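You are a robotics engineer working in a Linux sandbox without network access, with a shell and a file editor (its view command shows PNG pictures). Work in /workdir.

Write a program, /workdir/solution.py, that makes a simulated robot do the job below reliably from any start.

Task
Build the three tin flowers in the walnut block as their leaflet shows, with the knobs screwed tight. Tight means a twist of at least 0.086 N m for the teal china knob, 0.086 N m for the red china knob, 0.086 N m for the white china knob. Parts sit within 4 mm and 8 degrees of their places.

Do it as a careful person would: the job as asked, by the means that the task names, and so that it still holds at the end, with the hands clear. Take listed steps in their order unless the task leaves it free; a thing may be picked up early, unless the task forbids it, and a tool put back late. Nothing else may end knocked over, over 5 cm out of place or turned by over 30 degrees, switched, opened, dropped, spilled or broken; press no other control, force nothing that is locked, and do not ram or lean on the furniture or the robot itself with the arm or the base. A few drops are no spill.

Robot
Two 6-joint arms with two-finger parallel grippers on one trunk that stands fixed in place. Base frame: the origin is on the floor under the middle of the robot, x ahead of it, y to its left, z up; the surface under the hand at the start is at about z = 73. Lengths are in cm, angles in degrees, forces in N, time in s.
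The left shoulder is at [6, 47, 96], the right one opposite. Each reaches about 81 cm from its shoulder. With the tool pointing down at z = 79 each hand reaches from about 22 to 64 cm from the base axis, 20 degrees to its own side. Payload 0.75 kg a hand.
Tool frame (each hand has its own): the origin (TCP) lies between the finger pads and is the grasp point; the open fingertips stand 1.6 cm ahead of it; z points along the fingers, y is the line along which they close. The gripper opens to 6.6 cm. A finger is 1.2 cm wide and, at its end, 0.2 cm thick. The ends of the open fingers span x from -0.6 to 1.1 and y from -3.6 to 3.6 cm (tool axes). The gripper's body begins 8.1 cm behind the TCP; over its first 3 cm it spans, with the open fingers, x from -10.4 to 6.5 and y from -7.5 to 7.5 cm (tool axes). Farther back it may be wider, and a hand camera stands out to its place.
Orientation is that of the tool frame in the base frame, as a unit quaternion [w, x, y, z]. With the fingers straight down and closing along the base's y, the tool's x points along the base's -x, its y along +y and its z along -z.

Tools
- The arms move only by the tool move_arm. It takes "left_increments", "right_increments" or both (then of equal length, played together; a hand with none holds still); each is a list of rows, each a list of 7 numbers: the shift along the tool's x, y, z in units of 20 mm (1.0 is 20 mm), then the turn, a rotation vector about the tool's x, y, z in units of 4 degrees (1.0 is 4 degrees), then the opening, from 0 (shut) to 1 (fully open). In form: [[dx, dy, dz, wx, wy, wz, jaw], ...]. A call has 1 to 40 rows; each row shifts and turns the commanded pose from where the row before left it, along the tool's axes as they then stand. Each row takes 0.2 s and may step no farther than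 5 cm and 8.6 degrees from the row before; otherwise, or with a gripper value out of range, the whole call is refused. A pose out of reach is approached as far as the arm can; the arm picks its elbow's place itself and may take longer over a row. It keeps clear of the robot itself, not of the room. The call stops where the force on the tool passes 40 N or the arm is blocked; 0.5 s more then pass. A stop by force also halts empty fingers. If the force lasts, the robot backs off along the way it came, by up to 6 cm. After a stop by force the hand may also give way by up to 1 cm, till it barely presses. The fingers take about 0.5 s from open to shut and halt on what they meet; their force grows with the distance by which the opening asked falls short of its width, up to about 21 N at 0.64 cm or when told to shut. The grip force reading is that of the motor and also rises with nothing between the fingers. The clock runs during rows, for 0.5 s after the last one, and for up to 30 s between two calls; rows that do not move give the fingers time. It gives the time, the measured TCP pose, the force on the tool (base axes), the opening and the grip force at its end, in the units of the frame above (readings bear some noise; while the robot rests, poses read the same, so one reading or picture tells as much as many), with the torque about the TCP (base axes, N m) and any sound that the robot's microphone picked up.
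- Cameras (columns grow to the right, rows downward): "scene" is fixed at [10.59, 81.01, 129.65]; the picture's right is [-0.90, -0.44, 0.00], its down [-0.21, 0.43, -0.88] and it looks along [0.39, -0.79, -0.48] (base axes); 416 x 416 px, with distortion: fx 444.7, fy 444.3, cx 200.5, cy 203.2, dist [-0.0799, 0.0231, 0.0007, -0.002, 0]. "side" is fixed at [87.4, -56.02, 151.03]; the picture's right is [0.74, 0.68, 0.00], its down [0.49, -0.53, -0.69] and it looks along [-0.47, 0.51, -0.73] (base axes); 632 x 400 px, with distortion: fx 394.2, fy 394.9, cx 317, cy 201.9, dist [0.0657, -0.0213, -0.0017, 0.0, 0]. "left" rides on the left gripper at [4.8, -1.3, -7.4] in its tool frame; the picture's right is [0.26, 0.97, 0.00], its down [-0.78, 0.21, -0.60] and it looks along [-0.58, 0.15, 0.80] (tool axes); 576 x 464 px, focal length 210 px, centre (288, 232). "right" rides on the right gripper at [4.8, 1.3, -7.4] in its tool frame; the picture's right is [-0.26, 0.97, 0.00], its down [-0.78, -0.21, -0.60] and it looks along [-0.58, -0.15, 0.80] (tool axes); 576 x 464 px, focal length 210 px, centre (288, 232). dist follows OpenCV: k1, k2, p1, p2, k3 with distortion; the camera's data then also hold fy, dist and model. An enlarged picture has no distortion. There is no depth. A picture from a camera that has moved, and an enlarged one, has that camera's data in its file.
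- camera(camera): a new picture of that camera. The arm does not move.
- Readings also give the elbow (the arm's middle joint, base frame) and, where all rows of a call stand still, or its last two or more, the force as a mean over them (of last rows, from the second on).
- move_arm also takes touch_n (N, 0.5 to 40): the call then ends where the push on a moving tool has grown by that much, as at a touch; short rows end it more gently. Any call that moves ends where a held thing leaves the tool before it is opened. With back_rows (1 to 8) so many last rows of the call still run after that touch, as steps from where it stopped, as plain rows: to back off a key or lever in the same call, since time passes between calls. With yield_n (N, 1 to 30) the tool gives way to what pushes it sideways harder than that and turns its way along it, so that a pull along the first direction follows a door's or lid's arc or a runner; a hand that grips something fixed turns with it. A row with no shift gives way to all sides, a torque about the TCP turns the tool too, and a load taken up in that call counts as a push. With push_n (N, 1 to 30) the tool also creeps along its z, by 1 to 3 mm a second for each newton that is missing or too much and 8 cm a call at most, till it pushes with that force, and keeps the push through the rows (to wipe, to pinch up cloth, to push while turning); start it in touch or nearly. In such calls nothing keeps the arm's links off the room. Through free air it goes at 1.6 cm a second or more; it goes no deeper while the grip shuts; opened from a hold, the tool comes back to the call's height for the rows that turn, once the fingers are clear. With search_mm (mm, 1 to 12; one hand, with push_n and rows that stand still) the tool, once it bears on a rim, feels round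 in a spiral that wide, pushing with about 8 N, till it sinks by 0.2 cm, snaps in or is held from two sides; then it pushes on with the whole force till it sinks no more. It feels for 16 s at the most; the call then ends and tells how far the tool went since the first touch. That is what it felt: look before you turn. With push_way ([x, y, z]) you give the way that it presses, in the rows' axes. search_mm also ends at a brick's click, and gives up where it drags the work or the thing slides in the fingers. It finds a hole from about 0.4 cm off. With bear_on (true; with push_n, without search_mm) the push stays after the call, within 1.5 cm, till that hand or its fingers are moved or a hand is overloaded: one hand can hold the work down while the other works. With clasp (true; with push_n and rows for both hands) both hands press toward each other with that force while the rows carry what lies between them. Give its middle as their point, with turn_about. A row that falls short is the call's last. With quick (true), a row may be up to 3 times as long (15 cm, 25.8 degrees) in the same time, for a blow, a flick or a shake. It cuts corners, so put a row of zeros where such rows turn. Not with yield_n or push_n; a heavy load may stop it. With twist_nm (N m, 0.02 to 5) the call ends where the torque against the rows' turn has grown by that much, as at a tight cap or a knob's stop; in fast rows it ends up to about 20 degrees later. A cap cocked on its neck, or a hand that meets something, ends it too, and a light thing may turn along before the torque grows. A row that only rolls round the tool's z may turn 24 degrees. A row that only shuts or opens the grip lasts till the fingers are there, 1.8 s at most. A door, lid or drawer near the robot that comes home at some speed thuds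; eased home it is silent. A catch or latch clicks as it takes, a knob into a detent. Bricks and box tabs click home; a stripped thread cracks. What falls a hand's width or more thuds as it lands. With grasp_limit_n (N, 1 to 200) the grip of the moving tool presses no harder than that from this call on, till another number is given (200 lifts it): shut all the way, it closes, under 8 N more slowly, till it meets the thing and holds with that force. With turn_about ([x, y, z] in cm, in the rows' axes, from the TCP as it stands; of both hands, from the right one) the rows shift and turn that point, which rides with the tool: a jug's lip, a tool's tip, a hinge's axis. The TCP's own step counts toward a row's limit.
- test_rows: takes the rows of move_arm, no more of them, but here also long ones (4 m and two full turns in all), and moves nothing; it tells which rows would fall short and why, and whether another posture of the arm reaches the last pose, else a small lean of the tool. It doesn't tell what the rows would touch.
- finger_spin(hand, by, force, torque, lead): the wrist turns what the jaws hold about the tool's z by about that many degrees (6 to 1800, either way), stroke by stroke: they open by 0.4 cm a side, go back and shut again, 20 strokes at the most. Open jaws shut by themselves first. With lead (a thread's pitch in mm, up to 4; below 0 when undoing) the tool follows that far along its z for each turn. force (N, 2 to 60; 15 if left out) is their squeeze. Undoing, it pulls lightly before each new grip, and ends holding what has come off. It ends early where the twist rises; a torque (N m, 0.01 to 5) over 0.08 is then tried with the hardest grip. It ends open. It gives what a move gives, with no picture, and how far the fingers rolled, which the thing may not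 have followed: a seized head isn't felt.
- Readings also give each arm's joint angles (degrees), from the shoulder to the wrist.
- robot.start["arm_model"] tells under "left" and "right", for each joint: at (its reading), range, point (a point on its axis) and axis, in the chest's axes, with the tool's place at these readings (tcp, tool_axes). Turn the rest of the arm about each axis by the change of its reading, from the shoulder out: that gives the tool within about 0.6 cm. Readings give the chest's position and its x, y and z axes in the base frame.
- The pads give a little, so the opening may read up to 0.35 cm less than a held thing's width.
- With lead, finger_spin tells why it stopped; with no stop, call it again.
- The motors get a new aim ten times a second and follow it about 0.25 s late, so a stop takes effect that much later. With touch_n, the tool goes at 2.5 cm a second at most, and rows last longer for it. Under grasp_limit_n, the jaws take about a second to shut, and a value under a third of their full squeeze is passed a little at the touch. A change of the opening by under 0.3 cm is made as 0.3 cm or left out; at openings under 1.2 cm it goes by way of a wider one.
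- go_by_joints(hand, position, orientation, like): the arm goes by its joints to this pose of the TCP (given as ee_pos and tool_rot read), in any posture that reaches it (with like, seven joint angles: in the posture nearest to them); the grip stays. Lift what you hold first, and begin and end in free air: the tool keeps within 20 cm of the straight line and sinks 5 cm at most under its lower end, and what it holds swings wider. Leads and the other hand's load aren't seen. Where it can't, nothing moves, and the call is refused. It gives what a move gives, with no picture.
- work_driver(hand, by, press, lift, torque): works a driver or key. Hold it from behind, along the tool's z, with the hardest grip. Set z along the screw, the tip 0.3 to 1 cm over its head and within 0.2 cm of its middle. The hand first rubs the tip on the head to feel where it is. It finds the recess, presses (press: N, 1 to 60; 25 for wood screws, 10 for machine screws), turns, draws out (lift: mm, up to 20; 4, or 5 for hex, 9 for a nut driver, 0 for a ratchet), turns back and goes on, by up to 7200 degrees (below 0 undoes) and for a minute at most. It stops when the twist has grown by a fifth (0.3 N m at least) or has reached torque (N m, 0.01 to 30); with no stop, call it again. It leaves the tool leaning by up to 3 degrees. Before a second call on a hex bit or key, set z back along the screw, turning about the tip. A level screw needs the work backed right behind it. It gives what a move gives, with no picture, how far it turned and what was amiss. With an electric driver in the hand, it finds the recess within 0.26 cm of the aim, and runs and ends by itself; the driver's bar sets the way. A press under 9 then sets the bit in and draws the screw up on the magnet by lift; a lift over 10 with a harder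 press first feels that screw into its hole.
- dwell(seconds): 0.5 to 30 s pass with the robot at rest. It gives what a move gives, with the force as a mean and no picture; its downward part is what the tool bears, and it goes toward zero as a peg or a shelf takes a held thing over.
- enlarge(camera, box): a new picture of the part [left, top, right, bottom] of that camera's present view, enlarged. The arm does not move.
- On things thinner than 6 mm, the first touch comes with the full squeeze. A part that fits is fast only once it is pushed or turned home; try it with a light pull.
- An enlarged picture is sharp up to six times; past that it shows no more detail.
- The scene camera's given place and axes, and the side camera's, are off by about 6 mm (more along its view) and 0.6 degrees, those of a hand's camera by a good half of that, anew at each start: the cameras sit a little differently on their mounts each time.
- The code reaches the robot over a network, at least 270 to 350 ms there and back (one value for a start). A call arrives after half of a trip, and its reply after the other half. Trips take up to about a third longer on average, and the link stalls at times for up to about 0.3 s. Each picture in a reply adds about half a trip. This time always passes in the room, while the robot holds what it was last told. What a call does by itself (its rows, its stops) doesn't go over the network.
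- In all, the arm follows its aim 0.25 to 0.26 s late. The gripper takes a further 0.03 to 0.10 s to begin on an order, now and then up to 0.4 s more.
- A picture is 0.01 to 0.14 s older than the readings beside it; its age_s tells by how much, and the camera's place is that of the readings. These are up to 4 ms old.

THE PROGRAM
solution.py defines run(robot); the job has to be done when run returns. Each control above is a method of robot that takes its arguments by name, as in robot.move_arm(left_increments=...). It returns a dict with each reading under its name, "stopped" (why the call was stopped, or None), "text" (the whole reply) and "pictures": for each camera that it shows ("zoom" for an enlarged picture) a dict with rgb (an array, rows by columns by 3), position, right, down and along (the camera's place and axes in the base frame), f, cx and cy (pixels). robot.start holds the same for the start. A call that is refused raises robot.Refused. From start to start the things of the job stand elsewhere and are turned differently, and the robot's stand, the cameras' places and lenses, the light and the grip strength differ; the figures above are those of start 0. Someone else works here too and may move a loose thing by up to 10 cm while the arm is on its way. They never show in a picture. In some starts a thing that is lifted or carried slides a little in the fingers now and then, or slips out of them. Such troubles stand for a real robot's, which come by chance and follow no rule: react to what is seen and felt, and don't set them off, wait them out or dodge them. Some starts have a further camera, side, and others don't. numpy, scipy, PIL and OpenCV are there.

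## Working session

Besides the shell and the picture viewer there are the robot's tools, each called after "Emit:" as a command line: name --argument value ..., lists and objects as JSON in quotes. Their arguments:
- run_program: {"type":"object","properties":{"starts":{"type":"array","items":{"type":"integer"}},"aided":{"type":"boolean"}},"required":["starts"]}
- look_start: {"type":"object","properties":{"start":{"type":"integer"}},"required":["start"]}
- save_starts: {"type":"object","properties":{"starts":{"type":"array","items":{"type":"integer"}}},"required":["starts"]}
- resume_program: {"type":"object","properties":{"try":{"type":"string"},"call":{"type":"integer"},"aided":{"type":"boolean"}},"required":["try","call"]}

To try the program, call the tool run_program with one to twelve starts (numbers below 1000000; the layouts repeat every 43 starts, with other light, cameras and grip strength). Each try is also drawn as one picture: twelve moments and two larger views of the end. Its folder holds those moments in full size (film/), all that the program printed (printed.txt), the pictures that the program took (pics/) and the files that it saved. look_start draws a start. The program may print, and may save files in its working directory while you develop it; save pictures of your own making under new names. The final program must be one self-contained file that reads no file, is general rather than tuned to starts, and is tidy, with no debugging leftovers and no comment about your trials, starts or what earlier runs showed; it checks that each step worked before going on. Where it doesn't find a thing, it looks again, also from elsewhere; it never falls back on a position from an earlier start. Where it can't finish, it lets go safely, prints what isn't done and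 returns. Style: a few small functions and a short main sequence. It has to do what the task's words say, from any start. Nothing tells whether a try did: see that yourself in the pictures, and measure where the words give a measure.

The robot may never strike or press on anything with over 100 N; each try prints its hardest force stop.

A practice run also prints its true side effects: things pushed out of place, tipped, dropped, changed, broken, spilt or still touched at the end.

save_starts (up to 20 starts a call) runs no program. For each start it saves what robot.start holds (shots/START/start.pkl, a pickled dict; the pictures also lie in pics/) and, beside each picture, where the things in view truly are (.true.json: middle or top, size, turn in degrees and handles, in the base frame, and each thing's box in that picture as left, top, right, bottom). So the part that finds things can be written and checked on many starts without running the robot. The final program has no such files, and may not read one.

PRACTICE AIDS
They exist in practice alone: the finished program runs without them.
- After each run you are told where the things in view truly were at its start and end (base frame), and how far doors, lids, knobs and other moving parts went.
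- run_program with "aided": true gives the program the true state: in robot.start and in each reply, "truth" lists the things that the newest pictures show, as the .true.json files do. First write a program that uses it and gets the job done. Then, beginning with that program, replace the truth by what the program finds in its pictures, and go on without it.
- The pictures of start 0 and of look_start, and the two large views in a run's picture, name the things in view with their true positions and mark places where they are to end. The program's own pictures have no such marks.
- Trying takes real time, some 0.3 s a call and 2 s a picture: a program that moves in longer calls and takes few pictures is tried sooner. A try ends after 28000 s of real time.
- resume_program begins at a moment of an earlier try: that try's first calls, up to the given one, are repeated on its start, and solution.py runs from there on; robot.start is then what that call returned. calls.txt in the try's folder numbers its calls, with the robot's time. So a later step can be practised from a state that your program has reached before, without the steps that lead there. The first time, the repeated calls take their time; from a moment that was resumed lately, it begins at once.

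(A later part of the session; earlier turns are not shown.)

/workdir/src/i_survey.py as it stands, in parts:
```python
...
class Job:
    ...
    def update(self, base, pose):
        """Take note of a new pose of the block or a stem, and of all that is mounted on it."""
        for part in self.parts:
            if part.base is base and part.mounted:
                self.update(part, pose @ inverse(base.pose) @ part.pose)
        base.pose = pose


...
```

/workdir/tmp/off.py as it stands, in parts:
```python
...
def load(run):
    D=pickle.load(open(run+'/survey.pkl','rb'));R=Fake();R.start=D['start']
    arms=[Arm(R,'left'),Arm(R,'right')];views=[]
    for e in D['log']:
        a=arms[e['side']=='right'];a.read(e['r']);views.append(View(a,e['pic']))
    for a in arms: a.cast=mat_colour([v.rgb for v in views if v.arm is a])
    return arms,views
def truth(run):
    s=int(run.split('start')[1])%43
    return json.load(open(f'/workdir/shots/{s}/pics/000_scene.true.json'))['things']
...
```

Emit:
run_program --starts '[0,2,4,6,7,8,9,10,12,14,19,20]' --aided true

```text
start 0: the program ran to its end; ended at 1827 s after 959 calls; force stops 0; side effects: flowers spindle0 on the floor; picture: runs/027_start0/film.png
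truly, at the start (base frame, cm): walnut block middle [47.5, 0.0, 76.1], turned -90.0 degrees; middle stem middle [56.0, 31.0, 79.7], turned -90.0 degrees; leaf sleeve middle [29.2, 24.6, 75.3], turned -87.0 degrees; short green spindle middle [59.1, 41.7, 73.9], turned 1.0 degrees; copper tart tin middle [49.8, -33.7, 74.8], turned -9.0 degrees; dark pinion middle [54.2, -40.5, 73.6], turned 173.0 degrees; tall stem middle [56.0, 24.5, 81.3], turned -90.0 degrees; leaf sleeve middle [52.4, 36.4, 75.3], turned 50.0 degrees; long green spindle middle [64.0, 29.3, 73.9], turned 91.0 degrees; silver tart tin middle [41.6, -23.6, 74.8], turned 162.0 degrees; dark pinion middle [41.0, -36.0, 74.8], turned -178.0 degrees; short stem middle [56.0, 18.0, 78.1], turned -90.0 degrees; leaf sleeve middle [38.8, 30.4, 75.3], turned 129.0 degrees; brass tart tin middle [61.2, -27.0, 74.5], turned -75.0 degrees; dark pinion middle [59.8, -13.3, 74.8], turned -109.0 degrees; teal china knob middle [36.1, -16.9, 75.3], turned -12.0 degrees
truly, at the end (base frame, cm): walnut block middle [34.1, -2.5, 76.1], turned -89.0 degrees; middle stem middle [33.9, 4.7, 81.3], turned -179.0 degrees; leaf sleeve middle [33.9, 4.7, 80.1], turned 122.0 degrees; short green spindle middle [-27.3, 25.2, 1.0], turned -110.0 degrees; copper tart tin middle [49.8, -33.7, 74.8], turned -9.0 degrees; dark pinion middle [54.2, -40.5, 73.6], turned 173.0 degrees; tall stem middle [34.1, -2.5, 82.9], turned -88.0 degrees; leaf sleeve middle [34.2, -9.7, 80.1], turned 134.0 degrees; long green spindle middle [64.0, 29.3, 73.9], turned 91.0 degrees; silver tart tin middle [41.6, -23.6, 74.8], turned 162.0 degrees; dark pinion middle [41.0, -36.0, 74.8], turned -178.0 degrees; short stem middle [34.2,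 -9.7, 79.7], turned -180.0 degrees; leaf sleeve middle [34.1, -2.5, 80.1], turned -103.0 degrees; brass tart tin middle [61.2, -27.0, 74.5], turned -74.0 degrees; dark pinion middle [59.8, -13.3, 74.8], turned -109.0 degrees; teal china knob middle [32.6, -21.5, 75.3], turned -9.0 degrees
Trouble: the middle flower's spindle is not on its seat
Trouble: the middle flower's spindle is not in sight
Trouble: the middle flower's spindle is not in sight
Trouble: the middle flower's spindle is not in sight
Trouble: the middle flower's spindle is not in sight
Not done too many tries

start 2: the program ran to its end; ended at 2239 s after 1006 calls; force stops 1, the hardest at 40 N; side effects: none; picture: runs/027_start2/film.png
truly, at the start (base frame, cm): walnut block middle [42.4, -4.9, 76.1], turned -89.0 degrees; middle stem middle [50.6, 26.2, 79.7], turned -89.0 degrees; leaf sleeve middle [37.7, 24.6, 75.3], turned 97.0 degrees; short green spindle middle [48.0, 30.3, 75.8], turned -139.0 degrees; copper tart tin middle [52.0, -33.9, 74.8], turned 1.0 degrees; dark pinion middle [52.9, -12.6, 74.8], turned -57.0 degrees; tall stem middle [50.7, 19.7, 81.3], turned -89.0 degrees; leaf sleeve middle [28.5, -2.9, 75.3], turned 22.0 degrees; long green spindle middle [50.0, 6.9, 77.4], turned 144.0 degrees; silver tart tin middle [26.9, -13.4, 74.8], turned 160.0 degrees; dark pinion middle [34.0, -8.8, 74.8], turned 140.0 degrees; short stem middle [50.7, 13.2, 78.1], turned -89.0 degrees; leaf sleeve middle [28.1, 30.5, 75.3], turned -106.0 degrees; brass tart tin middle [42.1, -30.6, 74.8], turned -166.0 degrees; dark pinion middle [39.9, -21.1, 74.8], turned -153.0 degrees; teal china knob middle [42.8, -38.7, 75.3], turned 85.0 degrees
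truly, at the end (base frame, cm): walnut block middle [33.0, -2.9, 76.1], turned -89.0 degrees; middle stem middle [32.9, 4.3, 81.3], turned -89.0 degrees; leaf sleeve middle [32.9, 4.3, 80.1], turned 117.0 degrees; short green spindle middle [32.9, 4.2, 82.8], turned -170.0 degrees; copper tart tin middle [32.9, 4.2, 85.0], turned 121.0 degrees; dark pinion middle [33.0, -3.0, 88.4], turned -37.0 degrees; tall stem middle [33.0, -2.9, 82.9], turned -178.0 degrees; leaf sleeve middle [33.1, -10.1, 80.1], turned 111.0 degrees; long green spindle middle [33.0, -3.0, 84.4], turned 119.0 degrees; silver tart tin middle [33.0, -3.0, 88.2], turned 171.0 degrees; dark pinion middle [32.9, 4.2, 85.2], turned -176.0 degrees; short stem middle [33.1, -10.2, 79.7], turned -180.0 degrees; leaf sleeve middle [33.0, -3.0, 80.1], turned -107.0 degrees; brass tart tin middle [33.1, -10.2, 81.8], turned 140.0 degrees; dark pinion middle [33.1, -10.1, 82.0], turned 79.0 degrees; teal china knob middle [32.9, 4.3, 86.9], turned 102.0 degrees
Trouble: the short flower's leaf sleeve is not where it was
Trouble: stopped in row 4 (right hand): the force on the tool passed its limit at 40 N (the readings are from after the stop); the commanded pose is now the measured one
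all done

start 4: the program ran to its end; ended at 2154 s after 892 calls; force stops 0; side effects: none; picture: runs/027_start4/film.png
truly, at the start (base frame, cm): walnut block middle [42.5, 0.0, 76.1], turned -90.0 degrees; middle stem middle [51.0, 31.0, 79.7], turned -90.0 degrees; leaf sleeve middle [50.1, 38.5, 74.1], turned -172.0 degrees; short green spindle middle [35.5, 1.5, 75.8], turned 113.0 degrees; copper tart tin middle [52.3, -12.0, 74.8], turned -175.0 degrees; dark pinion middle [56.3, -29.9, 74.3], turned -150.0 degrees; tall stem middle [51.0, 24.5, 81.3], turned -90.0 degrees; leaf sleeve middle [27.1, 8.4, 75.3], turned -76.0 degrees; long green spindle middle [52.5, 14.2, 77.4], turned -62.0 degrees; silver tart tin middle [45.6, -20.6, 74.8], turned -64.0 degrees; dark pinion middle [44.0, -34.3, 74.8], turned 31.0 degrees; short stem middle [51.0, 18.0, 78.1], turned -90.0 degrees; leaf sleeve middle [30.7, 29.3, 75.3], turned 144.0 degrees; brass tart tin middle [35.9, -29.6, 74.8], turned -105.0 degrees; dark pinion middle [52.2, -1.7, 74.8], turned 122.0 degrees; teal china knob middle [31.6, -11.9, 75.3], turned 77.0 degrees
truly, at the end (base frame, cm): walnut block middle [32.6, -2.5, 76.1], turned -89.0 degrees; middle stem middle [32.5, 4.7, 81.3], turned -90.0 degrees; leaf sleeve middle [32.6, -2.5, 80.1], turned -111.0 degrees; short green spindle middle [32.5, 4.7, 82.8], turned 116.0 degrees; copper tart tin middle [32.5, 4.7, 85.0], turned -172.0 degrees; dark pinion middle [32.6, -2.5, 88.4], turned 149.0 degrees; tall stem middle [32.6, -2.5, 82.9], turned 2.0 degrees; leaf sleeve middle [32.8, -9.7, 80.1], turned -69.0 degrees; long green spindle middle [32.6, -2.5, 84.4], turned -128.0 degrees; silver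 tart tin middle [32.6, -2.5, 88.2], turned -31.0 degrees; dark pinion middle [32.8, -9.7, 82.0], turned -131.0 degrees; short stem middle [32.7, -9.7, 79.7], turned 177.0 degrees; leaf sleeve middle [32.5, 4.7, 80.1], turned -64.0 degrees; brass tart tin middle [32.8, -9.7, 81.8], turned -103.0 degrees; teal china knob middle [32.5, 4.7, 86.9], turned 46.0 degrees; red china knob middle [32.6, -2.5, 90.1], turned 89.0 degrees
Trouble: no arm gets there without touching something
all done

start 6: the program ran to its end; ended at 2691 s after 1180 calls; force stops 1, the hardest at 40 N; side effects: none; picture: runs/027_start6/film.png
truly, at the start (base frame, cm): walnut block middle [42.5, 0.0, 76.1], turned -90.0 degrees; middle stem middle [51.0, 31.0, 79.7], turned -90.0 degrees; leaf sleeve middle [26.2, 23.6, 75.3], turned -90.0 degrees; short green spindle middle [40.1, 14.2, 75.8], turned -1.0 degrees; copper tart tin middle [48.9, -43.3, 73.6], turned 9.0 degrees; dark pinion middle [56.7, -24.4, 74.2], turned 174.0 degrees; tall stem middle [51.0, 24.5, 81.3], turned -90.0 degrees; leaf sleeve middle [45.1, 32.7, 75.3], turned -75.0 degrees; long green spindle middle [51.3, 3.4, 77.4], turned -51.0 degrees; silver tart tin middle [37.6, -38.0, 74.4], turned 101.0 degrees; dark pinion middle [26.5, -7.2, 74.8], turned 117.0 degrees; short stem middle [51.0, 18.0, 78.1], turned -90.0 degrees; leaf sleeve middle [34.2, 11.1, 75.3], turned -57.0 degrees; brass tart tin middle [47.8, -34.9, 74.8], turned 6.0 degrees; dark pinion middle [25.7, -32.4, 74.8], turned -40.0 degrees; teal china knob middle [32.0, -24.6, 75.3], turned 154.0 degrees
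truly, at the end (base frame, cm): walnut block middle [32.7, -2.6, 76.1], turned -90.0 degrees; middle stem middle [32.7, 4.6, 81.3], turned -87.0 degrees; leaf sleeve middle [32.7, -2.6, 80.1], turned -112.0 degrees; short green spindle middle [32.6, 4.5, 82.8], turned -18.0 degrees; copper tart tin middle [32.6, 4.5, 85.0], turned -177.0 degrees; dark pinion middle [32.7, -2.6, 88.4], turned 176.0 degrees; tall stem middle [32.7, -2.6, 82.9], turned -3.0 degrees; leaf sleeve middle [32.8, -9.8, 80.1], turned -67.0 degrees; long green spindle middle [32.7, -2.6, 84.4], turned -85.0 degrees; silver tart tin middle [32.7, -2.6, 88.2], turned 177.0 degrees; dark pinion middle [32.8, -9.8, 82.0], turned -127.0 degrees; short stem middle [32.8, -9.8, 79.7], turned -93.0 degrees; leaf sleeve middle [32.6, 4.6, 80.1], turned -61.0 degrees; brass tart tin middle [32.8, -9.8, 81.8], turned 83.0 degrees; dark pinion middle [32.6, 4.5, 85.2], turned -116.0 degrees; teal china knob middle [32.7, 4.6, 86.9], turned -111.0 degrees
Trouble: the hand does not get to its place
Trouble: stopped in row 1 (right hand): the force on the tool passed its limit at 40 N (the readings are from after the stop); the commanded pose is now the measured one
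Trouble: the tall flower's pinion is not where it should be
Trouble: the white knob is not where it was
all done

start 7: the program ran to its end; ended at 1440 s after 803 calls; force stops 0; side effects: none; picture: runs/027_start7/film.png
truly, at the start (base frame, cm): walnut block middle [46.4, -16.4, 76.1], turned 7.0 degrees; middle stem middle [56.0, 21.0, 79.7], turned -90.0 degrees; leaf sleeve middle [38.0, 8.9, 75.3], turned -7.0 degrees; short green spindle middle [46.2, -7.1, 75.8], turned 123.0 degrees; copper tart tin middle [54.4, -29.0, 74.8], turned 25.0 degrees; dark pinion middle [41.6, -32.8, 74.8], turned -28.0 degrees; tall stem middle [56.0, 14.5, 81.3], turned -90.0 degrees; leaf sleeve middle [36.1, 19.9, 75.3], turned -13.0 degrees; long green spindle middle [43.1, 17.6, 77.4], turned 12.0 degrees; silver tart tin middle [32.0, -41.7, 74.8], turned -131.0 degrees; dark pinion middle [39.3, -40.4, 74.8], turned 147.0 degrees; short stem middle [56.0, 8.0, 78.1], turned -90.0 degrees; leaf sleeve middle [47.7, 28.9, 73.8], turned 174.0 degrees; brass tart tin middle [57.9, -39.7, 74.8], turned 158.0 degrees; dark pinion middle [48.5, -40.8, 74.8], turned 177.0 degrees; teal china knob middle [47.8, -29.6, 75.3], turned 177.0 degrees
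truly, at the end (base frame, cm): walnut block middle [48.3, -13.7, 76.1], turned 10.0 degrees; middle stem middle [56.0, 21.0, 79.7], turned -90.0 degrees; leaf sleeve middle [44.4, 37.2, 74.1], turned 9.0 degrees; short green spindle middle [45.6, -52.0, 74.6], turned 82.0 degrees; copper tart tin middle [54.4, -29.0, 74.8], turned 25.0 degrees; dark pinion middle [41.6, -32.8, 74.8], turned -28.0 degrees; tall stem middle [56.0, 14.5, 81.3], turned -90.0 degrees; leaf sleeve middle [36.1, 19.9, 75.3], turned -13.0 degrees; long green spindle middle [43.1, 17.6, 77.4], turned 12.0 degrees; silver tart tin middle [32.0, -41.7, 74.8], turned -131.0 degrees; dark pinion middle [39.3, -40.4, 74.8], turned 147.0 degrees; short stem middle [56.0, 8.0, 78.1], turned -90.0 degrees; leaf sleeve middle [47.7, 28.9, 73.8], turned 174.0 degrees; brass tart tin middle [57.9, -39.7, 74.8], turned 158.0 degrees; dark pinion middle [48.5, -40.8, 74.8], turned 177.0 degrees; teal china knob middle [47.8, -29.6, 75.3], turned 177.0 degrees
Trouble: stopped in row 8 (right hand): the held thing left the tool; the commanded pose is now the measured one
Trouble: the fingertips missed the block's holes
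Trouble: stopped in row 7 (right hand): the held thing left the tool; the commanded pose is now the measured one
Trouble: the fingertips missed the block's holes
Trouble: stopped in row 9 (right hand): the held thing left the tool; the commanded pose is now the measured one
Not done too many tries

start 8: the program ran to its end; ended at 2163 s after 930 calls; force stops 0; side effects: none; picture: runs/027_start8/film.png
truly, at the start (base frame, cm): walnut block middle [51.7, -10.3, 76.1], turned -91.0 degrees; middle stem middle [60.5, 20.6, 79.7], turned -91.0 degrees; leaf sleeve middle [47.1, 22.9, 75.3], turned 37.0 degrees; short green spindle middle [39.5, -2.2, 75.8], turned -3.0 degrees; copper tart tin middle [61.3, -29.5, 74.8], turned 95.0 degrees; dark pinion middle [45.0, -34.8, 74.8], turned -9.0 degrees; tall stem middle [60.5, 14.1, 81.3], turned -91.0 degrees; leaf sleeve middle [62.4, -6.7, 75.3], turned -58.0 degrees; long green spindle middle [34.3, 16.2, 77.4], turned 48.0 degrees; silver tart tin middle [51.5, -37.7, 74.8], turned 80.0 degrees; dark pinion middle [47.2, -46.4, 74.8], turned 107.0 degrees; short stem middle [60.4, 7.6, 78.1], turned -91.0 degrees; leaf sleeve middle [50.6, 7.3, 75.3], turned -16.0 degrees; brass tart tin middle [67.9, -48.0, 73.6], turned -171.0 degrees; dark pinion middle [58.6, -48.1, 74.3], turned 9.0 degrees; teal china knob middle [45.9, -48.7, 74.3], turned -174.0 degrees
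truly, at the end (base frame, cm): walnut block middle [38.1, -3.7, 76.1], turned -91.0 degrees; middle stem middle [38.2, 3.5, 81.3], turned -88.0 degrees; leaf sleeve middle [38.0, -10.9, 80.1], turned 109.0 degrees; short green spindle middle [38.2, 3.4, 82.8], turned -22.0 degrees; copper tart tin middle [38.2, 3.4, 85.0], turned -175.0 degrees; dark pinion middle [38.0, -10.9, 82.0], turned 171.0 degrees; tall stem middle [38.1, -3.7, 82.9], turned -93.0 degrees; leaf sleeve middle [38.1, -3.7, 80.1], turned -112.0 degrees; long green spindle middle [38.1, -3.7, 84.4], turned -76.0 degrees; silver tart tin middle [38.1, -3.7, 88.2], turned -151.0 degrees; dark pinion middle [38.2, 3.4, 85.2], turned 126.0 degrees; short stem middle [38.1, -10.9, 79.7], turned 176.0 degrees; leaf sleeve middle [38.2, 3.5, 80.1], turned -60.0 degrees; brass tart tin middle [38.0, -10.9, 81.8], turned -130.0 degrees; dark pinion middle [38.1, -3.7, 88.4], turned 90.0 degrees; teal china knob middle [38.2, 3.5, 86.9], turned -71.0 degrees
Trouble: the white knob is not where it was
all done

start 9: the program ran to its end; ended at 1948 s after 831 calls; force stops 0; side effects: none; picture: runs/027_start9/film.png
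truly, at the start (base frame, cm): walnut block middle [47.5, 0.0, 76.1], turned -90.0 degrees; middle stem middle [56.0, 31.0, 79.7], turned -90.0 degrees; leaf sleeve middle [29.9, 10.5, 75.3], turned 70.0 degrees; short green spindle middle [67.7, 28.9, 73.9], turned -81.0 degrees; copper tart tin middle [30.8, -28.9, 74.8], turned 87.0 degrees; dark pinion middle [32.4, -0.6, 74.8], turned -58.0 degrees; tall stem middle [56.0, 24.5, 81.3], turned -90.0 degrees; leaf sleeve middle [47.7, 24.3, 75.3], turned 45.0 degrees; long green spindle middle [56.6, 6.7, 77.4], turned -75.0 degrees; silver tart tin middle [47.3, -40.8, 73.6], turned 34.0 degrees; dark pinion middle [63.4, -31.1, 73.6], turned 137.0 degrees; short stem middle [56.0, 18.0, 78.1], turned -90.0 degrees; leaf sleeve middle [41.3, 34.2, 75.3], turned -68.0 degrees; brass tart tin middle [40.6, -18.1, 74.8], turned 122.0 degrees; dark pinion middle [39.1, -8.9, 74.8], turned -83.0 degrees; teal china knob middle [55.5, -3.8, 75.3], turned 174.0 degrees
truly, at the end (base frame, cm): walnut block middle [34.2, -2.9, 76.1], turned -89.0 degrees; middle stem middle [34.1, 4.3, 81.3], turned -89.0 degrees; leaf sleeve middle [34.2, -2.9, 80.1], turned -110.0 degrees; short green spindle middle [34.1, 4.3, 82.8], turned -139.0 degrees; copper tart tin middle [34.2, 4.2, 85.0], turned 124.0 degrees; dark pinion middle [34.1, 4.2, 85.2], turned 124.0 degrees; tall stem middle [34.2, -2.9, 82.9], turned -87.0 degrees; leaf sleeve middle [34.3, -10.1, 80.1], turned 125.0 degrees; long green spindle middle [34.2, -2.9, 84.4], turned -110.0 degrees; silver tart tin middle [34.2, -2.9, 88.2], turned 92.0 degrees; dark pinion middle [34.2, -2.9, 88.4], turned 152.0 degrees; short stem middle [34.3, -10.1, 79.7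], turned -177.0 degrees; leaf sleeve middle [34.1, 4.3, 80.1], turned -60.0 degrees; brass tart tin middle [34.3, -10.1, 81.8], turned 65.0 degrees; dark pinion middle [34.3, -10.1, 82.0], turned -144.0 degrees; teal china knob middle [34.1, 4.3, 86.9], turned 175.0 degrees
all done

start 10: the program ran to its end; ended at 1268 s after 762 calls; force stops 0; side effects: none; picture: runs/027_start10/film.png
truly, at the start (base frame, cm): walnut block middle [53.5, -7.6, 76.1], turned -178.0 degrees; middle stem middle [61.0, 31.0, 79.7], turned -90.0 degrees; leaf sleeve middle [44.3, 37.9, 74.1], turned -3.0 degrees; short green spindle middle [65.1, 24.6, 75.8], turned -127.0 degrees; copper tart tin middle [51.3, -42.4, 73.6], turned -165.0 degrees; dark pinion middle [38.7, -32.9, 74.8], turned -135.0 degrees; tall stem middle [61.0, 24.5, 81.3], turned -90.0 degrees; leaf sleeve middle [35.4, 6.8, 75.3], turned 120.0 degrees; long green spindle middle [62.9, 35.9, 77.4], turned 119.0 degrees; silver tart tin middle [60.2, -27.5, 74.8], turned -90.0 degrees; dark pinion middle [58.6, -15.6, 74.8], turned -170.0 degrees; short stem middle [61.0, 18.0, 78.1], turned -90.0 degrees; leaf sleeve middle [46.3, 17.4, 75.3], turned -83.0 degrees; brass tart tin middle [50.8, -31.9, 74.8], turned -89.0 degrees; dark pinion middle [53.5, -17.7, 74.8], turned -106.0 degrees; teal china knob middle [38.5, -5.1, 75.3], turned -50.0 degrees
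truly, at the end (base frame, cm): walnut block middle [51.9, -7.2, 76.1], turned -161.0 degrees; middle stem middle [61.0, 31.0, 79.7], turned -90.0 degrees; leaf sleeve middle [44.3, 37.9, 74.1], turned -3.0 degrees; short green spindle middle [65.1, 24.6, 75.8], turned -127.0 degrees; copper tart tin middle [51.3, -42.4, 73.6], turned -165.0 degrees; dark pinion middle [38.7, -32.9, 74.8], turned -135.0 degrees; tall stem middle [61.0, 24.5, 81.3], turned -90.0 degrees; leaf sleeve middle [37.6, 15.7, 75.3], turned 135.0 degrees; long green spindle middle [62.9, 35.9, 77.4], turned 119.0 degrees; silver tart tin middle [60.2, -27.5, 74.8], turned -90.0 degrees; dark pinion middle [58.6, -15.6, 74.8], turned -170.0 degrees; short stem middle [61.0, 18.0, 78.1], turned -90.0 degrees; leaf sleeve middle [46.3, 17.4, 75.3], turned -83.0 degrees; brass tart tin middle [50.8, -31.9, 74.8], turned -89.0 degrees; dark pinion middle [53.5, -17.7, 74.8], turned -106.0 degrees; teal china knob middle [37.5, -22.8, 75.3], turned -66.0 degrees
Trouble: stopped in row 10 (right hand): the held thing left the tool; the commanded pose is now the measured one
Trouble: the fingertips missed the block's holes
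Trouble: stopped in row 10 (right hand): the held thing left the tool; the commanded pose is now the measured one
Trouble: the fingertips missed the block's holes
Trouble: stopped in row 9 (right hand): the held thing left the tool; the commanded pose is now the measured one
Not done too many tries

start 12: the program ran to its end; ended at 2088 s after 906 calls; force stops 0; side effects: none; picture: runs/027_start12/film.png
truly, at the start (base frame, cm): walnut block middle [42.5, -5.0, 76.1], turned -90.0 degrees; middle stem middle [51.0, 26.0, 79.7], turned -90.0 degrees; leaf sleeve middle [44.9, 27.7, 75.3], turned -82.0 degrees; short green spindle middle [54.0, 7.9, 75.8], turned -90.0 degrees; copper tart tin middle [46.6, -26.9, 74.8], turned -128.0 degrees; dark pinion middle [43.9, -19.4, 74.8], turned 177.0 degrees; tall stem middle [51.0, 19.5, 81.3], turned -90.0 degrees; leaf sleeve middle [36.1, 34.7, 73.8], turned 24.0 degrees; long green spindle middle [27.2, -1.9, 77.4], turned 106.0 degrees; silver tart tin middle [31.0, -14.7, 74.8], turned 177.0 degrees; dark pinion middle [28.6, -38.2, 74.8], turned 123.0 degrees; short stem middle [51.0, 13.0, 78.1], turned -90.0 degrees; leaf sleeve middle [28.2, 10.0, 75.3], turned -23.0 degrees; brass tart tin middle [39.0, -51.7, 73.6], turned 3.0 degrees; dark pinion middle [38.8, -24.0, 74.8], turned -165.0 degrees; teal china knob middle [34.7, -33.3, 75.3], turned 179.0 degrees
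truly, at the end (base frame, cm): walnut block middle [32.9, -3.1, 76.1], turned -90.0 degrees; middle stem middle [32.8, 4.1, 81.3], turned -89.0 degrees; leaf sleeve middle [33.0, -10.3, 80.1], turned -60.0 degrees; short green spindle middle [32.8, 4.2, 82.8], turned -105.0 degrees; copper tart tin middle [32.8, 4.2, 85.0], turned -90.0 degrees; dark pinion middle [32.9, -3.1, 88.4], turned -147.0 degrees; tall stem middle [32.9, -3.1, 82.9], turned -180.0 degrees; leaf sleeve middle [32.9, -3.1, 80.1], turned -108.0 degrees; long green spindle middle [32.9, -3.1, 84.4], turned 64.0 degrees; silver tart tin middle [32.9, -3.1, 88.2], turned 152.0 degrees; dark pinion middle [33.0, -10.3, 82.0], turned 87.0 degrees; short stem middle [33.0, -10.3, 79.7], turned -179.0 degrees; leaf sleeve middle [32.8, 4.1, 80.1], turned 116.0 degrees; brass tart tin middle [33.0, -10.3, 81.8], turned 29.0 degrees; dark pinion middle [32.8, 4.2, 85.2], turned 123.0 degrees; teal china knob middle [32.8, 4.1, 86.9], turned -145.0 degrees
Trouble: the tall flower's leaf sleeve does not go on
all done

start 14: the program ran to its end; ended at 2097 s after 886 calls; force stops 0; side effects: none; picture: runs/027_start14/film.png
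truly, at the start (base frame, cm): walnut block middle [47.5, 0.0, 76.1], turned -90.0 degrees; middle stem middle [56.0, 31.0, 79.7], turned -90.0 degrees; leaf sleeve middle [50.4, 23.1, 75.3], turned -85.0 degrees; short green spindle middle [33.2, 26.3, 75.8], turned 58.0 degrees; copper tart tin middle [56.2, -23.3, 74.8], turned 164.0 degrees; dark pinion middle [34.3, -38.0, 74.2], turned 106.0 degrees; tall stem middle [56.0, 24.5, 81.3], turned -90.0 degrees; leaf sleeve middle [42.0, 22.9, 75.3], turned -124.0 degrees; long green spindle middle [29.5, 13.5, 77.4], turned -147.0 degrees; silver tart tin middle [46.5, -37.8, 74.5], turned 120.0 degrees; dark pinion middle [57.0, -30.5, 74.8], turned -119.0 degrees; short stem middle [56.0, 18.0, 78.1], turned -90.0 degrees; leaf sleeve middle [41.8, 36.8, 75.3], turned -21.0 degrees; brass tart tin middle [38.4, -5.4, 74.8], turned 169.0 degrees; dark pinion middle [32.0, -11.6, 74.8], turned 124.0 degrees; teal china knob middle [62.4, -33.5, 74.1], turned 55.0 degrees
truly, at the end (base frame, cm): walnut block middle [33.8, -2.8, 76.1], turned -89.0 degrees; middle stem middle [33.7, 4.4, 81.3], turned -89.0 degrees; leaf sleeve middle [33.7, 4.4, 80.1], turned 120.0 degrees; short green spindle middle [33.7, 4.4, 82.8], turned 31.0 degrees; copper tart tin middle [33.7, 4.4, 85.0], turned 154.0 degrees; dark pinion middle [33.8, -2.7, 88.4], turned 147.0 degrees; tall stem middle [33.8, -2.8, 82.9], turned -179.0 degrees; leaf sleeve middle [33.9, -10.0, 80.1], turned -65.0 degrees; long green spindle middle [33.8, -2.8, 84.4], turned -154.0 degrees; silver tart tin middle [33.8, -2.8, 88.2], turned 177.0 degrees; dark pinion middle [33.9, -10.0, 82.0], turned -95.0 degrees; short stem middle [34.0, -10.0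, 79.7], turned 179.0 degrees; leaf sleeve middle [33.8, -2.8, 80.1], turned 71.0 degrees; brass tart tin middle [33.9, -10.0, 81.8], turned -36.0 degrees; dark pinion middle [33.7, 4.4, 85.2], turned 126.0 degrees; teal china knob middle [33.7, 4.4, 86.9], turned 70.0 degrees
Trouble: stopped in row 5 (right hand): the held thing left the tool; the commanded pose is now the measured one
all done

start 19: the program ran to its end; ended at 2963 s after 1497 calls; force stops 1, the hardest at 40 N; side effects: none; picture: runs/027_start19/film.png
truly, at the start (base frame, cm): walnut block middle [53.8, -3.0, 76.1], turned -106.0 degrees; middle stem middle [56.0, 31.0, 79.7], turned -90.0 degrees; leaf sleeve middle [39.6, 5.2, 75.3], turned -115.0 degrees; short green spindle middle [52.6, 25.1, 75.8], turned -148.0 degrees; copper tart tin middle [46.9, -43.5, 73.6], turned -135.0 degrees; dark pinion middle [56.9, -35.7, 74.8], turned 14.0 degrees; tall stem middle [56.0, 24.5, 81.3], turned -90.0 degrees; leaf sleeve middle [30.7, 14.4, 75.3], turned 87.0 degrees; long green spindle middle [57.6, 36.3, 77.4], turned -106.0 degrees; silver tart tin middle [50.0, -24.5, 74.8], turned -123.0 degrees; dark pinion middle [42.2, -1.1, 74.8], turned -7.0 degrees; short stem middle [56.0, 18.0, 78.1], turned -90.0 degrees; leaf sleeve middle [31.6, 34.1, 75.3], turned -18.0 degrees; brass tart tin middle [33.6, -7.7, 74.8], turned 164.0 degrees; dark pinion middle [29.8, -27.0, 74.8], turned 83.0 degrees; teal china knob middle [35.8, -20.8, 75.3], turned -95.0 degrees
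truly, at the end (base frame, cm): walnut block middle [33.6, -2.7, 76.1], turned -89.0 degrees; middle stem middle [33.5, 4.6, 81.3], turned -89.0 degrees; leaf sleeve middle [33.7, -9.9, 80.1], turned -64.0 degrees; short green spindle middle [33.5, 4.6, 82.8], turned -175.0 degrees; copper tart tin middle [33.5, 4.6, 85.0], turned -175.0 degrees; dark pinion middle [33.7, -9.9, 82.0], turned -5.0 degrees; tall stem middle [33.5, -2.6, 82.9], turned -89.0 degrees; leaf sleeve middle [33.4, 4.6, 80.1], turned -59.0 degrees; long green spindle middle [33.5, -2.6, 84.4], turned -167.0 degrees; silver tart tin middle [33.5, -2.6, 88.2], turned -84.0 degrees; dark pinion middle [33.5, -2.7, 88.4], turned 8.0 degrees; short stem middle [33.7, -9.9, 79.7], turned -179.0 degrees; leaf sleeve middle [33.5, -2.7, 80.1], turned 77.0 degrees; brass tart tin middle [33.7, -9.9, 81.8], turned -95.0 degrees; dark pinion middle [33.5, 4.6, 85.2], turned 34.0 degrees; teal china knob middle [35.0, 4.4, 86.4], turned 154.0 degrees
Trouble: the fingertips missed the block's holes
Trouble: stopped in row 1 (right hand): the force on the tool passed its limit at 40 N (the readings are from after the stop); the commanded pose is now the measured one
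Trouble: the hand does not get to its place
Trouble: the middle stem is not where it should be
Trouble: the teal knob does not go on
Trouble: the hand does not get to its place
Trouble: the teal knob is not on its seat
Not done too many tries

start 20: the program ran to its end; ended at 2090 s after 882 calls; force stops 0; side effects: none; picture: runs/027_start20/film.png
truly, at the start (base frame, cm): walnut block middle [48.9, -9.4, 76.1], turned 159.0 degrees; middle stem middle [56.0, 26.0, 79.7], turned -90.0 degrees; leaf sleeve middle [37.9, 33.6, 74.2], turned 78.0 degrees; short green spindle middle [31.2, 2.0, 75.8], turned -3.0 degrees; copper tart tin middle [34.8, -22.2, 74.8], turned 19.0 degrees; dark pinion middle [50.8, -30.9, 74.8], turned 133.0 degrees; tall stem middle [56.0, 19.5, 81.3], turned -90.0 degrees; leaf sleeve middle [43.1, 15.7, 75.3], turned 87.0 degrees; long green spindle middle [60.4, 19.9, 77.4], turned -14.0 degrees; silver tart tin middle [49.3, -47.2, 73.6], turned 34.0 degrees; dark pinion middle [41.5, -42.6, 74.4], turned 58.0 degrees; short stem middle [56.0, 13.0, 78.1], turned -90.0 degrees; leaf sleeve middle [39.4, 7.4, 75.3], turned 178.0 degrees; brass tart tin middle [60.6, -46.3, 73.6], turned -88.0 degrees; dark pinion middle [57.0, -32.5, 74.8], turned 22.0 degrees; teal china knob middle [43.0, -27.8, 75.3], turned -55.0 degrees
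truly, at the end (base frame, cm): walnut block middle [33.6, -3.2, 76.1], turned 90.0 degrees; middle stem middle [33.7, -10.4, 81.3], turned -89.0 degrees; leaf sleeve middle [33.6, -3.2, 80.1], turned -117.0 degrees; short green spindle middle [33.7, -10.4, 82.8], turned -151.0 degrees; copper tart tin middle [33.6, -10.4, 85.0], turned 28.0 degrees; dark pinion middle [33.5, 4.0, 82.0], turned 28.0 degrees; tall stem middle [33.7, -3.2, 82.9], turned -90.0 degrees; leaf sleeve middle [33.7, -10.4, 80.1], turned -63.0 degrees; long green spindle middle [33.7, -3.3, 84.4], turned -55.0 degrees; silver tart tin middle [33.7, -3.3, 88.2], turned 88.0 degrees; dark pinion middle [33.7, -3.3, 88.4], turned 134.0 degrees; short stem middle [33.6, 4.0, 79.7], turned -90.0 degrees; leaf sleeve middle [33.5, 4.0, 80.1], turned 118.0 degrees; brass tart tin middle [33.5, 4.0, 81.8], turned -62.0 degrees; dark pinion middle [33.6, -10.4, 85.2], turned -123.0 degrees; teal china knob middle [33.7, -10.4, 86.9], turned -60.0 degrees
Trouble: the white knob is not screwed down
all done
```

```bash
cd /workdir; for s in 0 2 4 6 7 8 9 10 12 14 19 20; do echo "== $s $(stat -c %y runs/027_start$s/log.txt | cut -c12-19)"; grep -B4 TROUBLE runs/027_start$s/log.txt | sed "s/flower's //; s/; the commanded pose is now the measured one//" | cut -c1-190 | grep -v '^--' | head -$([ $s = 19 ] && echo 35 || ([ $s = 6 ] && echo 20 || ([ $s = 2 ] && echo 10 || echo 5))); done
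```

```text
== 0 01:21:36
[382]    engage [ 0.03 -0.03  0.54] [ 0.07 -0.07 -0.66] (8.00 -4.70 -2.10) 1.78 
[383]    home [ 0.41 -0.77  2.48] (-5.60 4.90 14.20) 0.45 [-42.16  24.58 114.24 -95.67  34.79 -54.56] 
[386]    sits middle spindle 0.41 False  #58
[390]    sits middle spindle 0.28 False  #59 #60
[390] TROUBLE the middle spindle is not on its seat ((left [ -61.52   48.26   46.76    1.22   89.   -136.38] 6.61)) 
== 2 01:44:24
[139] surveyed block [ 3.5  -0.05 -0.01] -90.02 missing () tilted () 
[139] == checkpoint survey cpu 36 t 205.6 
[139] pick short leaf sleeve left [-10.41   2.08  -0.03] tilt 0.12 lean 0.00 az 0 
[141]    seen 0.10 d[ 0.31 -0.21  0.  ] r[ 0.   0.  -5.5]  #1
[141] TROUBLE the short leaf sleeve is not where it was ((left [-66.23  48.9   61.43   1.25  69.15 -85.9 ] 2.79)) 
[623]    refit middle pinion 0.87 d[-0.03 -0.04  0.03] r[0.1 0.1 0.4]  #77
[623]    seat 2.07 release 0.00 heading -164.84 
[625]    refit middle pinion 0.80 d[0.04 0.1  0.01] r[-0.1 -0.   0.3]  #78
[625]    refit middle stem 0.85 d[ 0. -0.  0.] r[0. 0. 0.]  #79
[630] TROUBLE stopped in row 4 (right hand): the force on the tool passed its limit at 40 N (the readings are from after the stop) ((right [  63.05   52.3    37.75   -0.52   88.55 -137.45] 1
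== 4 01:46:25
[539]    seen 0.93 d[-0.06 -0.03 -0.  ] r[-0.   0.  -0.1]  #90
[545]    at [-0.11 -0.03  0.02] 
[547]    width 2.49 
[549]    refit white knob 0.89 d[0.06 0.03 0.01] r[ 0.2  0.1 -0.2]  #91
[549] TROUBLE no arm gets there without touching something ((left [-35.57  27.83 106.52 -16.89  55.5  -52.94] 2.49)) 
== 6 01:52:53
[194]    refit short stem 0.54 d[-0.04  0.24 -0.  ] r[-0.7  1.4 -1.6]  #14
[194]    seat 0.19 release 0.00 heading 137.50 
[196]    refit short stem 0.46 d[-0.1  -0.15  0.02] r[ 0.7 -1.1  0.6]  #15
[196]    refit block 0.78 d[-0.04  0.02 -0.  ] r[0.  0.  0.1]  #16
[202] TROUBLE the hand does not get to its place ((left [-67.98  55.69  45.63   7.65  66.77 153.25] 0.51)) 
[629] fetch tall pinion ((left True inf) (right True 5.99) (right False 11.93) (right False 8.80)) (1.18 1.10) 
[629] pick tall pinion right [ 17.36 -24.47  -0.47] tilt 30.95 lean 30.00 az 195 
[631]    seen 0.83 d[0.06 0.01 0.03] r[-0.1  0.5 -0.5]  #90
[634]    at [ 0.01  0.   -0.02] 
[635] TROUBLE stopped in row 1 (right hand): the force on the tool passed its limit at 40 N (the readings are from after the stop) ((right [25.68 60.18 49.7  -5.97 73.82 34.77] 2.00)) 
[742]    refit tall pinion 0.45 d[ 0.03 -0.02  0.  ] r[-0.  -0.  -0.1]  #98
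[742]    refit tall stem 0.77 d[-0.  0. -0.] r[ 0.2  0.  -0. ]  #99
[745]    engage [0.04 0.01 0.35] [ 0.02  0.03 -0.38] (-2.00 -6.50 0.50) 1.46 
[748]    refit tall pinion 0.38 d[0.07 0.09 0.04] r[-2.9  0.2 -6.2]  #100
[748] TROUBLE the tall pinion is not where it should be ((right [  74.07   15.95   92.73  -23.72   61.85 -114.34] 1.46)) 
[853] == checkpoint tall pinion cpu 177 t 1743.5 
[853] fetch white knob ((left True inf) (right True 0.12)) (2.64 0.00) 
[853] pick white knob right [ 13.1  -10.72  -0.01] tilt 0.01 lean -7.50 az 90 
[856]    seen 0.07 d[-0.05  0.18 -0.  ] r[ 0.   0.  18.5]  #106
[856] TROUBLE the white knob is not where it was ((right [ 36.81  50.98  57.85   2.47  64.96 149.59] 3.81)) 
== 7 01:15:19
[182] set down red knob [ -9.  -19.2   0. ] 0.00 0.00 
[186] drag right 13 14 (0 1 2) 
[188]    refit block 0.77 d[-0.02  0.02 -0.  ] r[-0. -0. -0.]  #10
[191]    width 5.89 
[192] TROUBLE stopped in row 8 (right hand): the held thing left the tool ((right [ 33.41  34.14  94.86  27.87  48.78 -92.39] 0.00)) 
== 8 01:45:18
[555] == checkpoint tall pinion cpu 104 t 1150.5 
[555] fetch white knob ((left True inf) (right True 0.00)) (inf 0.00) 
[555] pick white knob right [-10.27 -35.64  -0.03] tilt 0.03 lean 0.00 az 45 
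[557]    seen 0.27 d[-0.08 -0.4  -0.  ] r[ 0.   0.  16.1]  #93
[557] TROUBLE the white knob is not where it was ((right [   3.33   13.02  128.16   -1.49   37.96 -100.05] 3.78)) 
== 9 01:43:31
== 10 01:13:07
[164] set down teal knob [-11.4 -22.8   0. ] 0.00 0.00 
[168] drag right 14 15 (1 0 2) 
[170]    refit block 0.80 d[-0.05  0.05 -0.  ] r[0.  0.  0.1]  #5
[176]    width 5.89 
[177] TROUBLE stopped in row 10 (right hand): the held thing left the tool ((right [ 37.81  49.36  65.01  21.24  59.64 -85.42] 0.00)) 
== 12 01:42:53
[344]    engage [ 0.01 -0.03  0.64] [ 0.28 -0.23 -0.01] (-1.30 0.70 2.50) 1.47 
[347]    refit tall leaf sleeve 0.74 d[ 0.02 -0.02  0.01] r[-0.2  0.3 -0.5]  #47
[347]    refit tall stem 0.84 d[ 0.   -0.01 -0.  ] r[-0.2  0.1 -0. ]  #48
[350]    engage [-0.04  0.02  0.47] [ 0.23 -0.27  0.  ] (0.50 -9.80 4.00) 1.47 
[351] TROUBLE the tall leaf sleeve does not go on ((left [-77.38  36.96  71.48  51.97  68.15 -99.08] 1.47)) 
== 14 01:44:53
[480] pick middle pinion right [  4.08 -28.9    0.  ] tilt 0.00 lean 0.00 az 15 
[482]    seen 0.80 d[0.04 0.01 0.  ] r[-0.  -0.   0.4]  #79
[488]    at [0.03 0.04 0.03] 
[490]    width 1.47 
[491] TROUBLE stopped in row 5 (right hand): the held thing left the tool ((right [  23.46   34.4    92.76   -0.1    53.48 -127.29] 0.00)) 
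== 19 01:46:11
[195] set down white knob [ -1.8 -20.4   0. ] 0.00 0.00 
[199] drag right 10 11 (1 1 2) 
[201]    refit block 0.79 d[ 0.    0.01 -0.  ] r[-0.  0. -0.]  #9
[207]    width 0.00 
[207] TROUBLE the fingertips missed the block's holes ((right [ 45.32  60.43  43.34 -17.56  67.77  66.53] 0.00)) 
[678] fetch tall pinion ((left True inf) (right True 2.90)) (1.64 1.43) 
[678] pick tall pinion right [ 13.76 -44.48  -1.19] tilt 0.01 lean 7.50 az 300 
[680]    seen 0.80 d[ 0.09 -0.01  0.  ] r[-0.  -0.  -0.1]  #83
[684]    at [-0.   -0.04 -0.1 ] 
[685] TROUBLE stopped in row 1 (right hand): the force on the tool passed its limit at 40 N (the readings are from after the stop) ((right [  1.39  45.62  81.03   4.66  47.24 -16.55] 2.54)) 
[942]    refit middle stem 0.75 d[ 0.  0. -0.] r[ 0.1  0.1 -0. ]  #99
[949]    engage [-0.03 -0.01  0.48] [-0.11  0.11 -0.22] (-5.70 -7.60 -0.60) 2.48 
[952]    refit teal knob 0.87 d[ 0.01  0.03 -0.01] r[-0.1  0.   0.3]  #100
[952]    refit middle stem 0.43 d[-0.01  0.    0.  ] r[-2.6  0.  -0. ]  #101
[958] TROUBLE the hand does not get to its place ((right [ 57.15  52.17  35.87  10.73  89.78 115.39] 2.48)) 
[1071]    refit teal knob 0.87 d[-0.09 -0.06  0.01] r[-0.1  0.1 -0.3]  #103
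[1071]    seat 0.28 release 0.00 heading -103.99 
[1073]    refit teal knob 0.80 d[ 0.03  0.02 -0.17] r[ 1.1 -1.1 -3.4]  #104
[1073]    refit middle stem 0.30 d[-0. -0. -0.] r[-0.6 -0.3  0. ]  #105
[1073] TROUBLE the middle stem is not where it should be ((right [ 57.85  35.67  63.21   6.91  76.06 159.18] 2.48)) 
[1219]    engage [ 0.   -0.01  0.36] [ 0.13  0.27 -0.04] (6.70 11.30 8.20) 2.48 
[1222]    refit teal knob 0.75 d[ 0.02  0.01 -0.01] r[-0.   0.1 -0. ]  #114
[1222]    refit middle stem 0.42 d[ 0. -0.  0.] r[ 0.1 -0.  -0. ]  #115
[1229]    engage [0.01 0.02 0.36] [ 0.1   0.24 -0.06] (-13.50 -24.10 0.30) 2.48 
[1230] TROUBLE the teal knob does not go on ((right [  61.28   48.97   41.04    0.47   84.8  -150.93] 2.48)) 
[1357]    refit teal knob 0.80 d[-0.2   0.09 -0.03] r[ 0.1  0.  -0.3]  #117
[1357]    seat 0.28 release 0.00 heading -178.85 
[1359]    refit teal knob 0.84 d[-0.03  0.17  0.03] r[ 0.   0.1 -0.7]  #118
[1359]    refit middle stem 0.32 d[-0.01 -0.01  0.  ] r[-2.9 -3.8  0. ]  #119
[1365] TROUBLE the hand does not get to its place ((right [  61.73   64.6    14.79   -1.8   103.82 -122.67] 2.48)) 
[1488]    engage [-0.05 -0.02  0.48] [-0.04  0.04 -0.52] (-6.90 -9.70 -2.90) 2.51 
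[1489]    home [ 0.03 -0.01  0.06] (-2.20 -1.90 -3.80) 2.51 [ 55.15  39.9   65.88  17.93  57.88 -27.33] 
[1492]    sits teal knob 0.49 False  #124
[1496]    sits teal knob 0.44 False  #125 #126
[1496] TROUBLE the teal knob is not on its seat ((right [ 52.71  45.53  42.55   6.86  90.9  -68.44] 6.60)) 
== 20 01:44:16
[623]    turn 35 0 59.79 0.01 2.46 [0.02 0.04 0.38] () 
[625]    turn 36 0 59.22 0.20 2.46 [0.08 0.12 0.39] () 
[627]    turn 37 0 59.89 0.02 0.00 [-0.07 -0.22  0.97] () 
[630]    sits white knob 0.91 (-0.60 0)  #93
[630] TROUBLE the white knob is not screwed down ((left [-56.75  31.67  73.03  -4.1   71.67  61.43] 3.39)) 
```

```bash
cd /workdir/tmp && cat > tr.py <<'E'
import pickle,sys,numpy as np
def truths(run):
    f=open(f'/workdir/runs/{run}/truth.pkl','rb');out=[]
    while 1:
        try: n,T=pickle.load(f);out.append((n,T['things'] if isinstance(T,dict) else T))
        except EOFError: return out
def w(a,p): return (a+p/2)%p-p/2
def stack(T,B):
    a=np.radians(B['yaw']);R=np.array([[np.cos(a),np.sin(a)],[-np.sin(a),np.cos(a)]]);out={}
    for t in T:
        x,y=R@(np.array(t['centre'][:2])-B['centre'][:2])
        for nm,h,lv in(('S',7.2,30),('M',-7.2,25),('T',0,-20)):
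            if np.hypot(x-h,y)<1 and t is not B and 'block' not in t['name']:
                k=t['name'].split()[-1];d=t['yaw']-B['yaw']
                if k in('stem','sleeve','tin','pinion'): out[nm+k[:3]]=dict(stem=w(d,90),sleeve=w(d-lv,180),tin=w(d,30),pinion=w(d,30))[k]
    return out
if __name__=='__main__':
    fl=sys.argv[1]
    for run in sys.argv[2:]:
        print(run);B=None;last=None;st={}
        for n,T in truths(run):
            B=next((t for t in T if 'block' in t['name']),B)
            if B is None: continue
            st.update({k:v for k,v in stack(T,B).items() if k[0]==fl})
            s=' '.join(f'{st[fl+k]:3.0f}' if fl+k in st else '  .' for k in('ste','sle','tin','pin'))
            if s!=last: print(f'[{n}]',s,end=' |');last=s
        print()
E
python3 tr.py S 027_start{2,4,6,8,9,12,14,19,20}; grep -h 'stroke\|sits short fl.*sleeve\|adjust' ../runs/027_start{2,4,6,8,9,12,14,19,20}/log.txt | grep -v 'teal\|red knob' | cut -c1-100
```

```text
027_start2
[2]   .   .   .   . |[359]   0   .   .   . |[424]   0   5   .   . |[537]   0   5   5   . |[611]   0   4   5   5 |[796]   0   4   4   5 |[882]  -1 -10 -11 -12 |
027_start4
[2]   .   .   .   . |[240]   0   .   .   . |[301]   0   5   .   . |[369]   0   7   .   . |[414]   0   7   5   . |[470]   0   7   5   6 |[766]  -4 -10 -14 -12 |
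027_start6
[2]   .   .   .   . |[374]  -1   .   .   . |[445]   0   4   .   . |[546]   0   4   4   . |[608]   0   4   4   5 |[960]   0   4   5   5 |[1044]  -4  -7  -8  -8 |[1107]  -3  -6  -7  -7 |[1179]  -3  -7  -7  -7 |
027_start8
[2]   .   .   .   . |[216]   0   .   .   . |[278]   0   4   .   . |[429]   0   4   6   . |[493]   1   4   6   7 |[799]  -4 -11 -10  -9 |[863]  -3 -10  -9  -8 |
027_start9
[2]   .   .   .   . |[249]   0   .   .   . |[321]   0  10   .   . |[335]   0   5   .   . |[454]   0   5   5   . |[538]   0   5   5   6 |[702]   2   5   4   5 |[767]   2   4   4   5 |
027_start12
[2]   .   .   .   . |[211]   0   .   .   . |[293]   0   5   .   . |[567]  -1   6   5   . |[629]  -1   6   6   6 |[683]   0   6   6   5 |[770]   0  -1  -2  -4 |[905]   1   0  -1  -3 |
027_start14
[2]   .   .   .   . |[215]   0   .   .   . |[305]   0   5   .   . |[411]   0   5   5   . |[480]   0   5   5   6 |[757]  -1  -6  -7  -6 |[820]  -2  -6  -7  -6 |
027_start19
[2]   .   .   .   . |[379]   0   .   .   . |[466]   0   5   .   . |[589]   0   5   5   . |[655]   0   5   5   6 |[842]   0   5   5   5 |[928]   0  -5  -6  -6 |
027_start20
[2]   .   .   .   . |[218]   0   .   .   . |[282]   0   5   .   . |[414]   0   5   5   . |[477]   0   3   3   5 |[541]   0   3   4   5 |[630]   0  -2  -2  -2 |[759]  -1  -3  -3  -3 |[819]   0  -2  -2  -2 |
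[424]    sits short flower's leaf sleeve 0.82 (0.02 -0.24)  #31
[796] stroke white knob right 120 [60.] (inf 2.64) 
[301]    sits short flower's leaf sleeve 0.82 (-0.03 -0.59)  #35
[488] adjust middle flower's pinion (2.66 2.66) 
[502] adjust middle flower's pinion (2.65 2.53) 
[679] stroke white knob right 120 [60.] (inf 2.67) 
[445]    sits short flower's leaf sleeve 0.77 (0.02 -0.28)  #44
[960] stroke white knob right 120 [60.] (inf 2.65) 
[278]    sits short flower's leaf sleeve 0.82 (-0.01 -0.88)  #32
[333] adjust tall flower's leaf sleeve (2.04 1.08) 
[391] adjust tall flower's spindle (0.18 0.00) 
[712] stroke white knob right 120 [60.] (inf 2.51) 
[321]    sits short flower's leaf sleeve 0.81 (-0.05 5.78)  #37
[321] adjust short flower's leaf sleeve (2.05 0.00) 
[324]    sits short flower's leaf sleeve 0.81 (-0.06 5.07)  #38
[335]    sits short flower's leaf sleeve 0.81 (-0.10 -0.16)  #39
[614] stroke white knob right 120 [60.] (inf 2.73) 
[293]    sits short flower's leaf sleeve 0.85 (0.03 0.14)  #33
[683] stroke white knob right 120 [60.] (inf 2.71) 
[305]    sits short flower's leaf sleeve 0.80 (0.07 -0.09)  #36
[673] stroke white knob right 120 [60.] (inf 2.57) 
[466]    sits short flower's leaf sleeve 0.85 (-0.01 -0.42)  #35
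[553] adjust tall flower's spindle (0.04 0.00) 
[842] stroke white knob right 120 [60.] (inf 2.62) 
[282]    sits short flower's leaf sleeve 0.80 (-0.05 0.53)  #32
[541] stroke white knob left 300 [60.] (2.65 3.60) 
[744] stroke white knob left 300 [60.] (2.67 3.55) 
```

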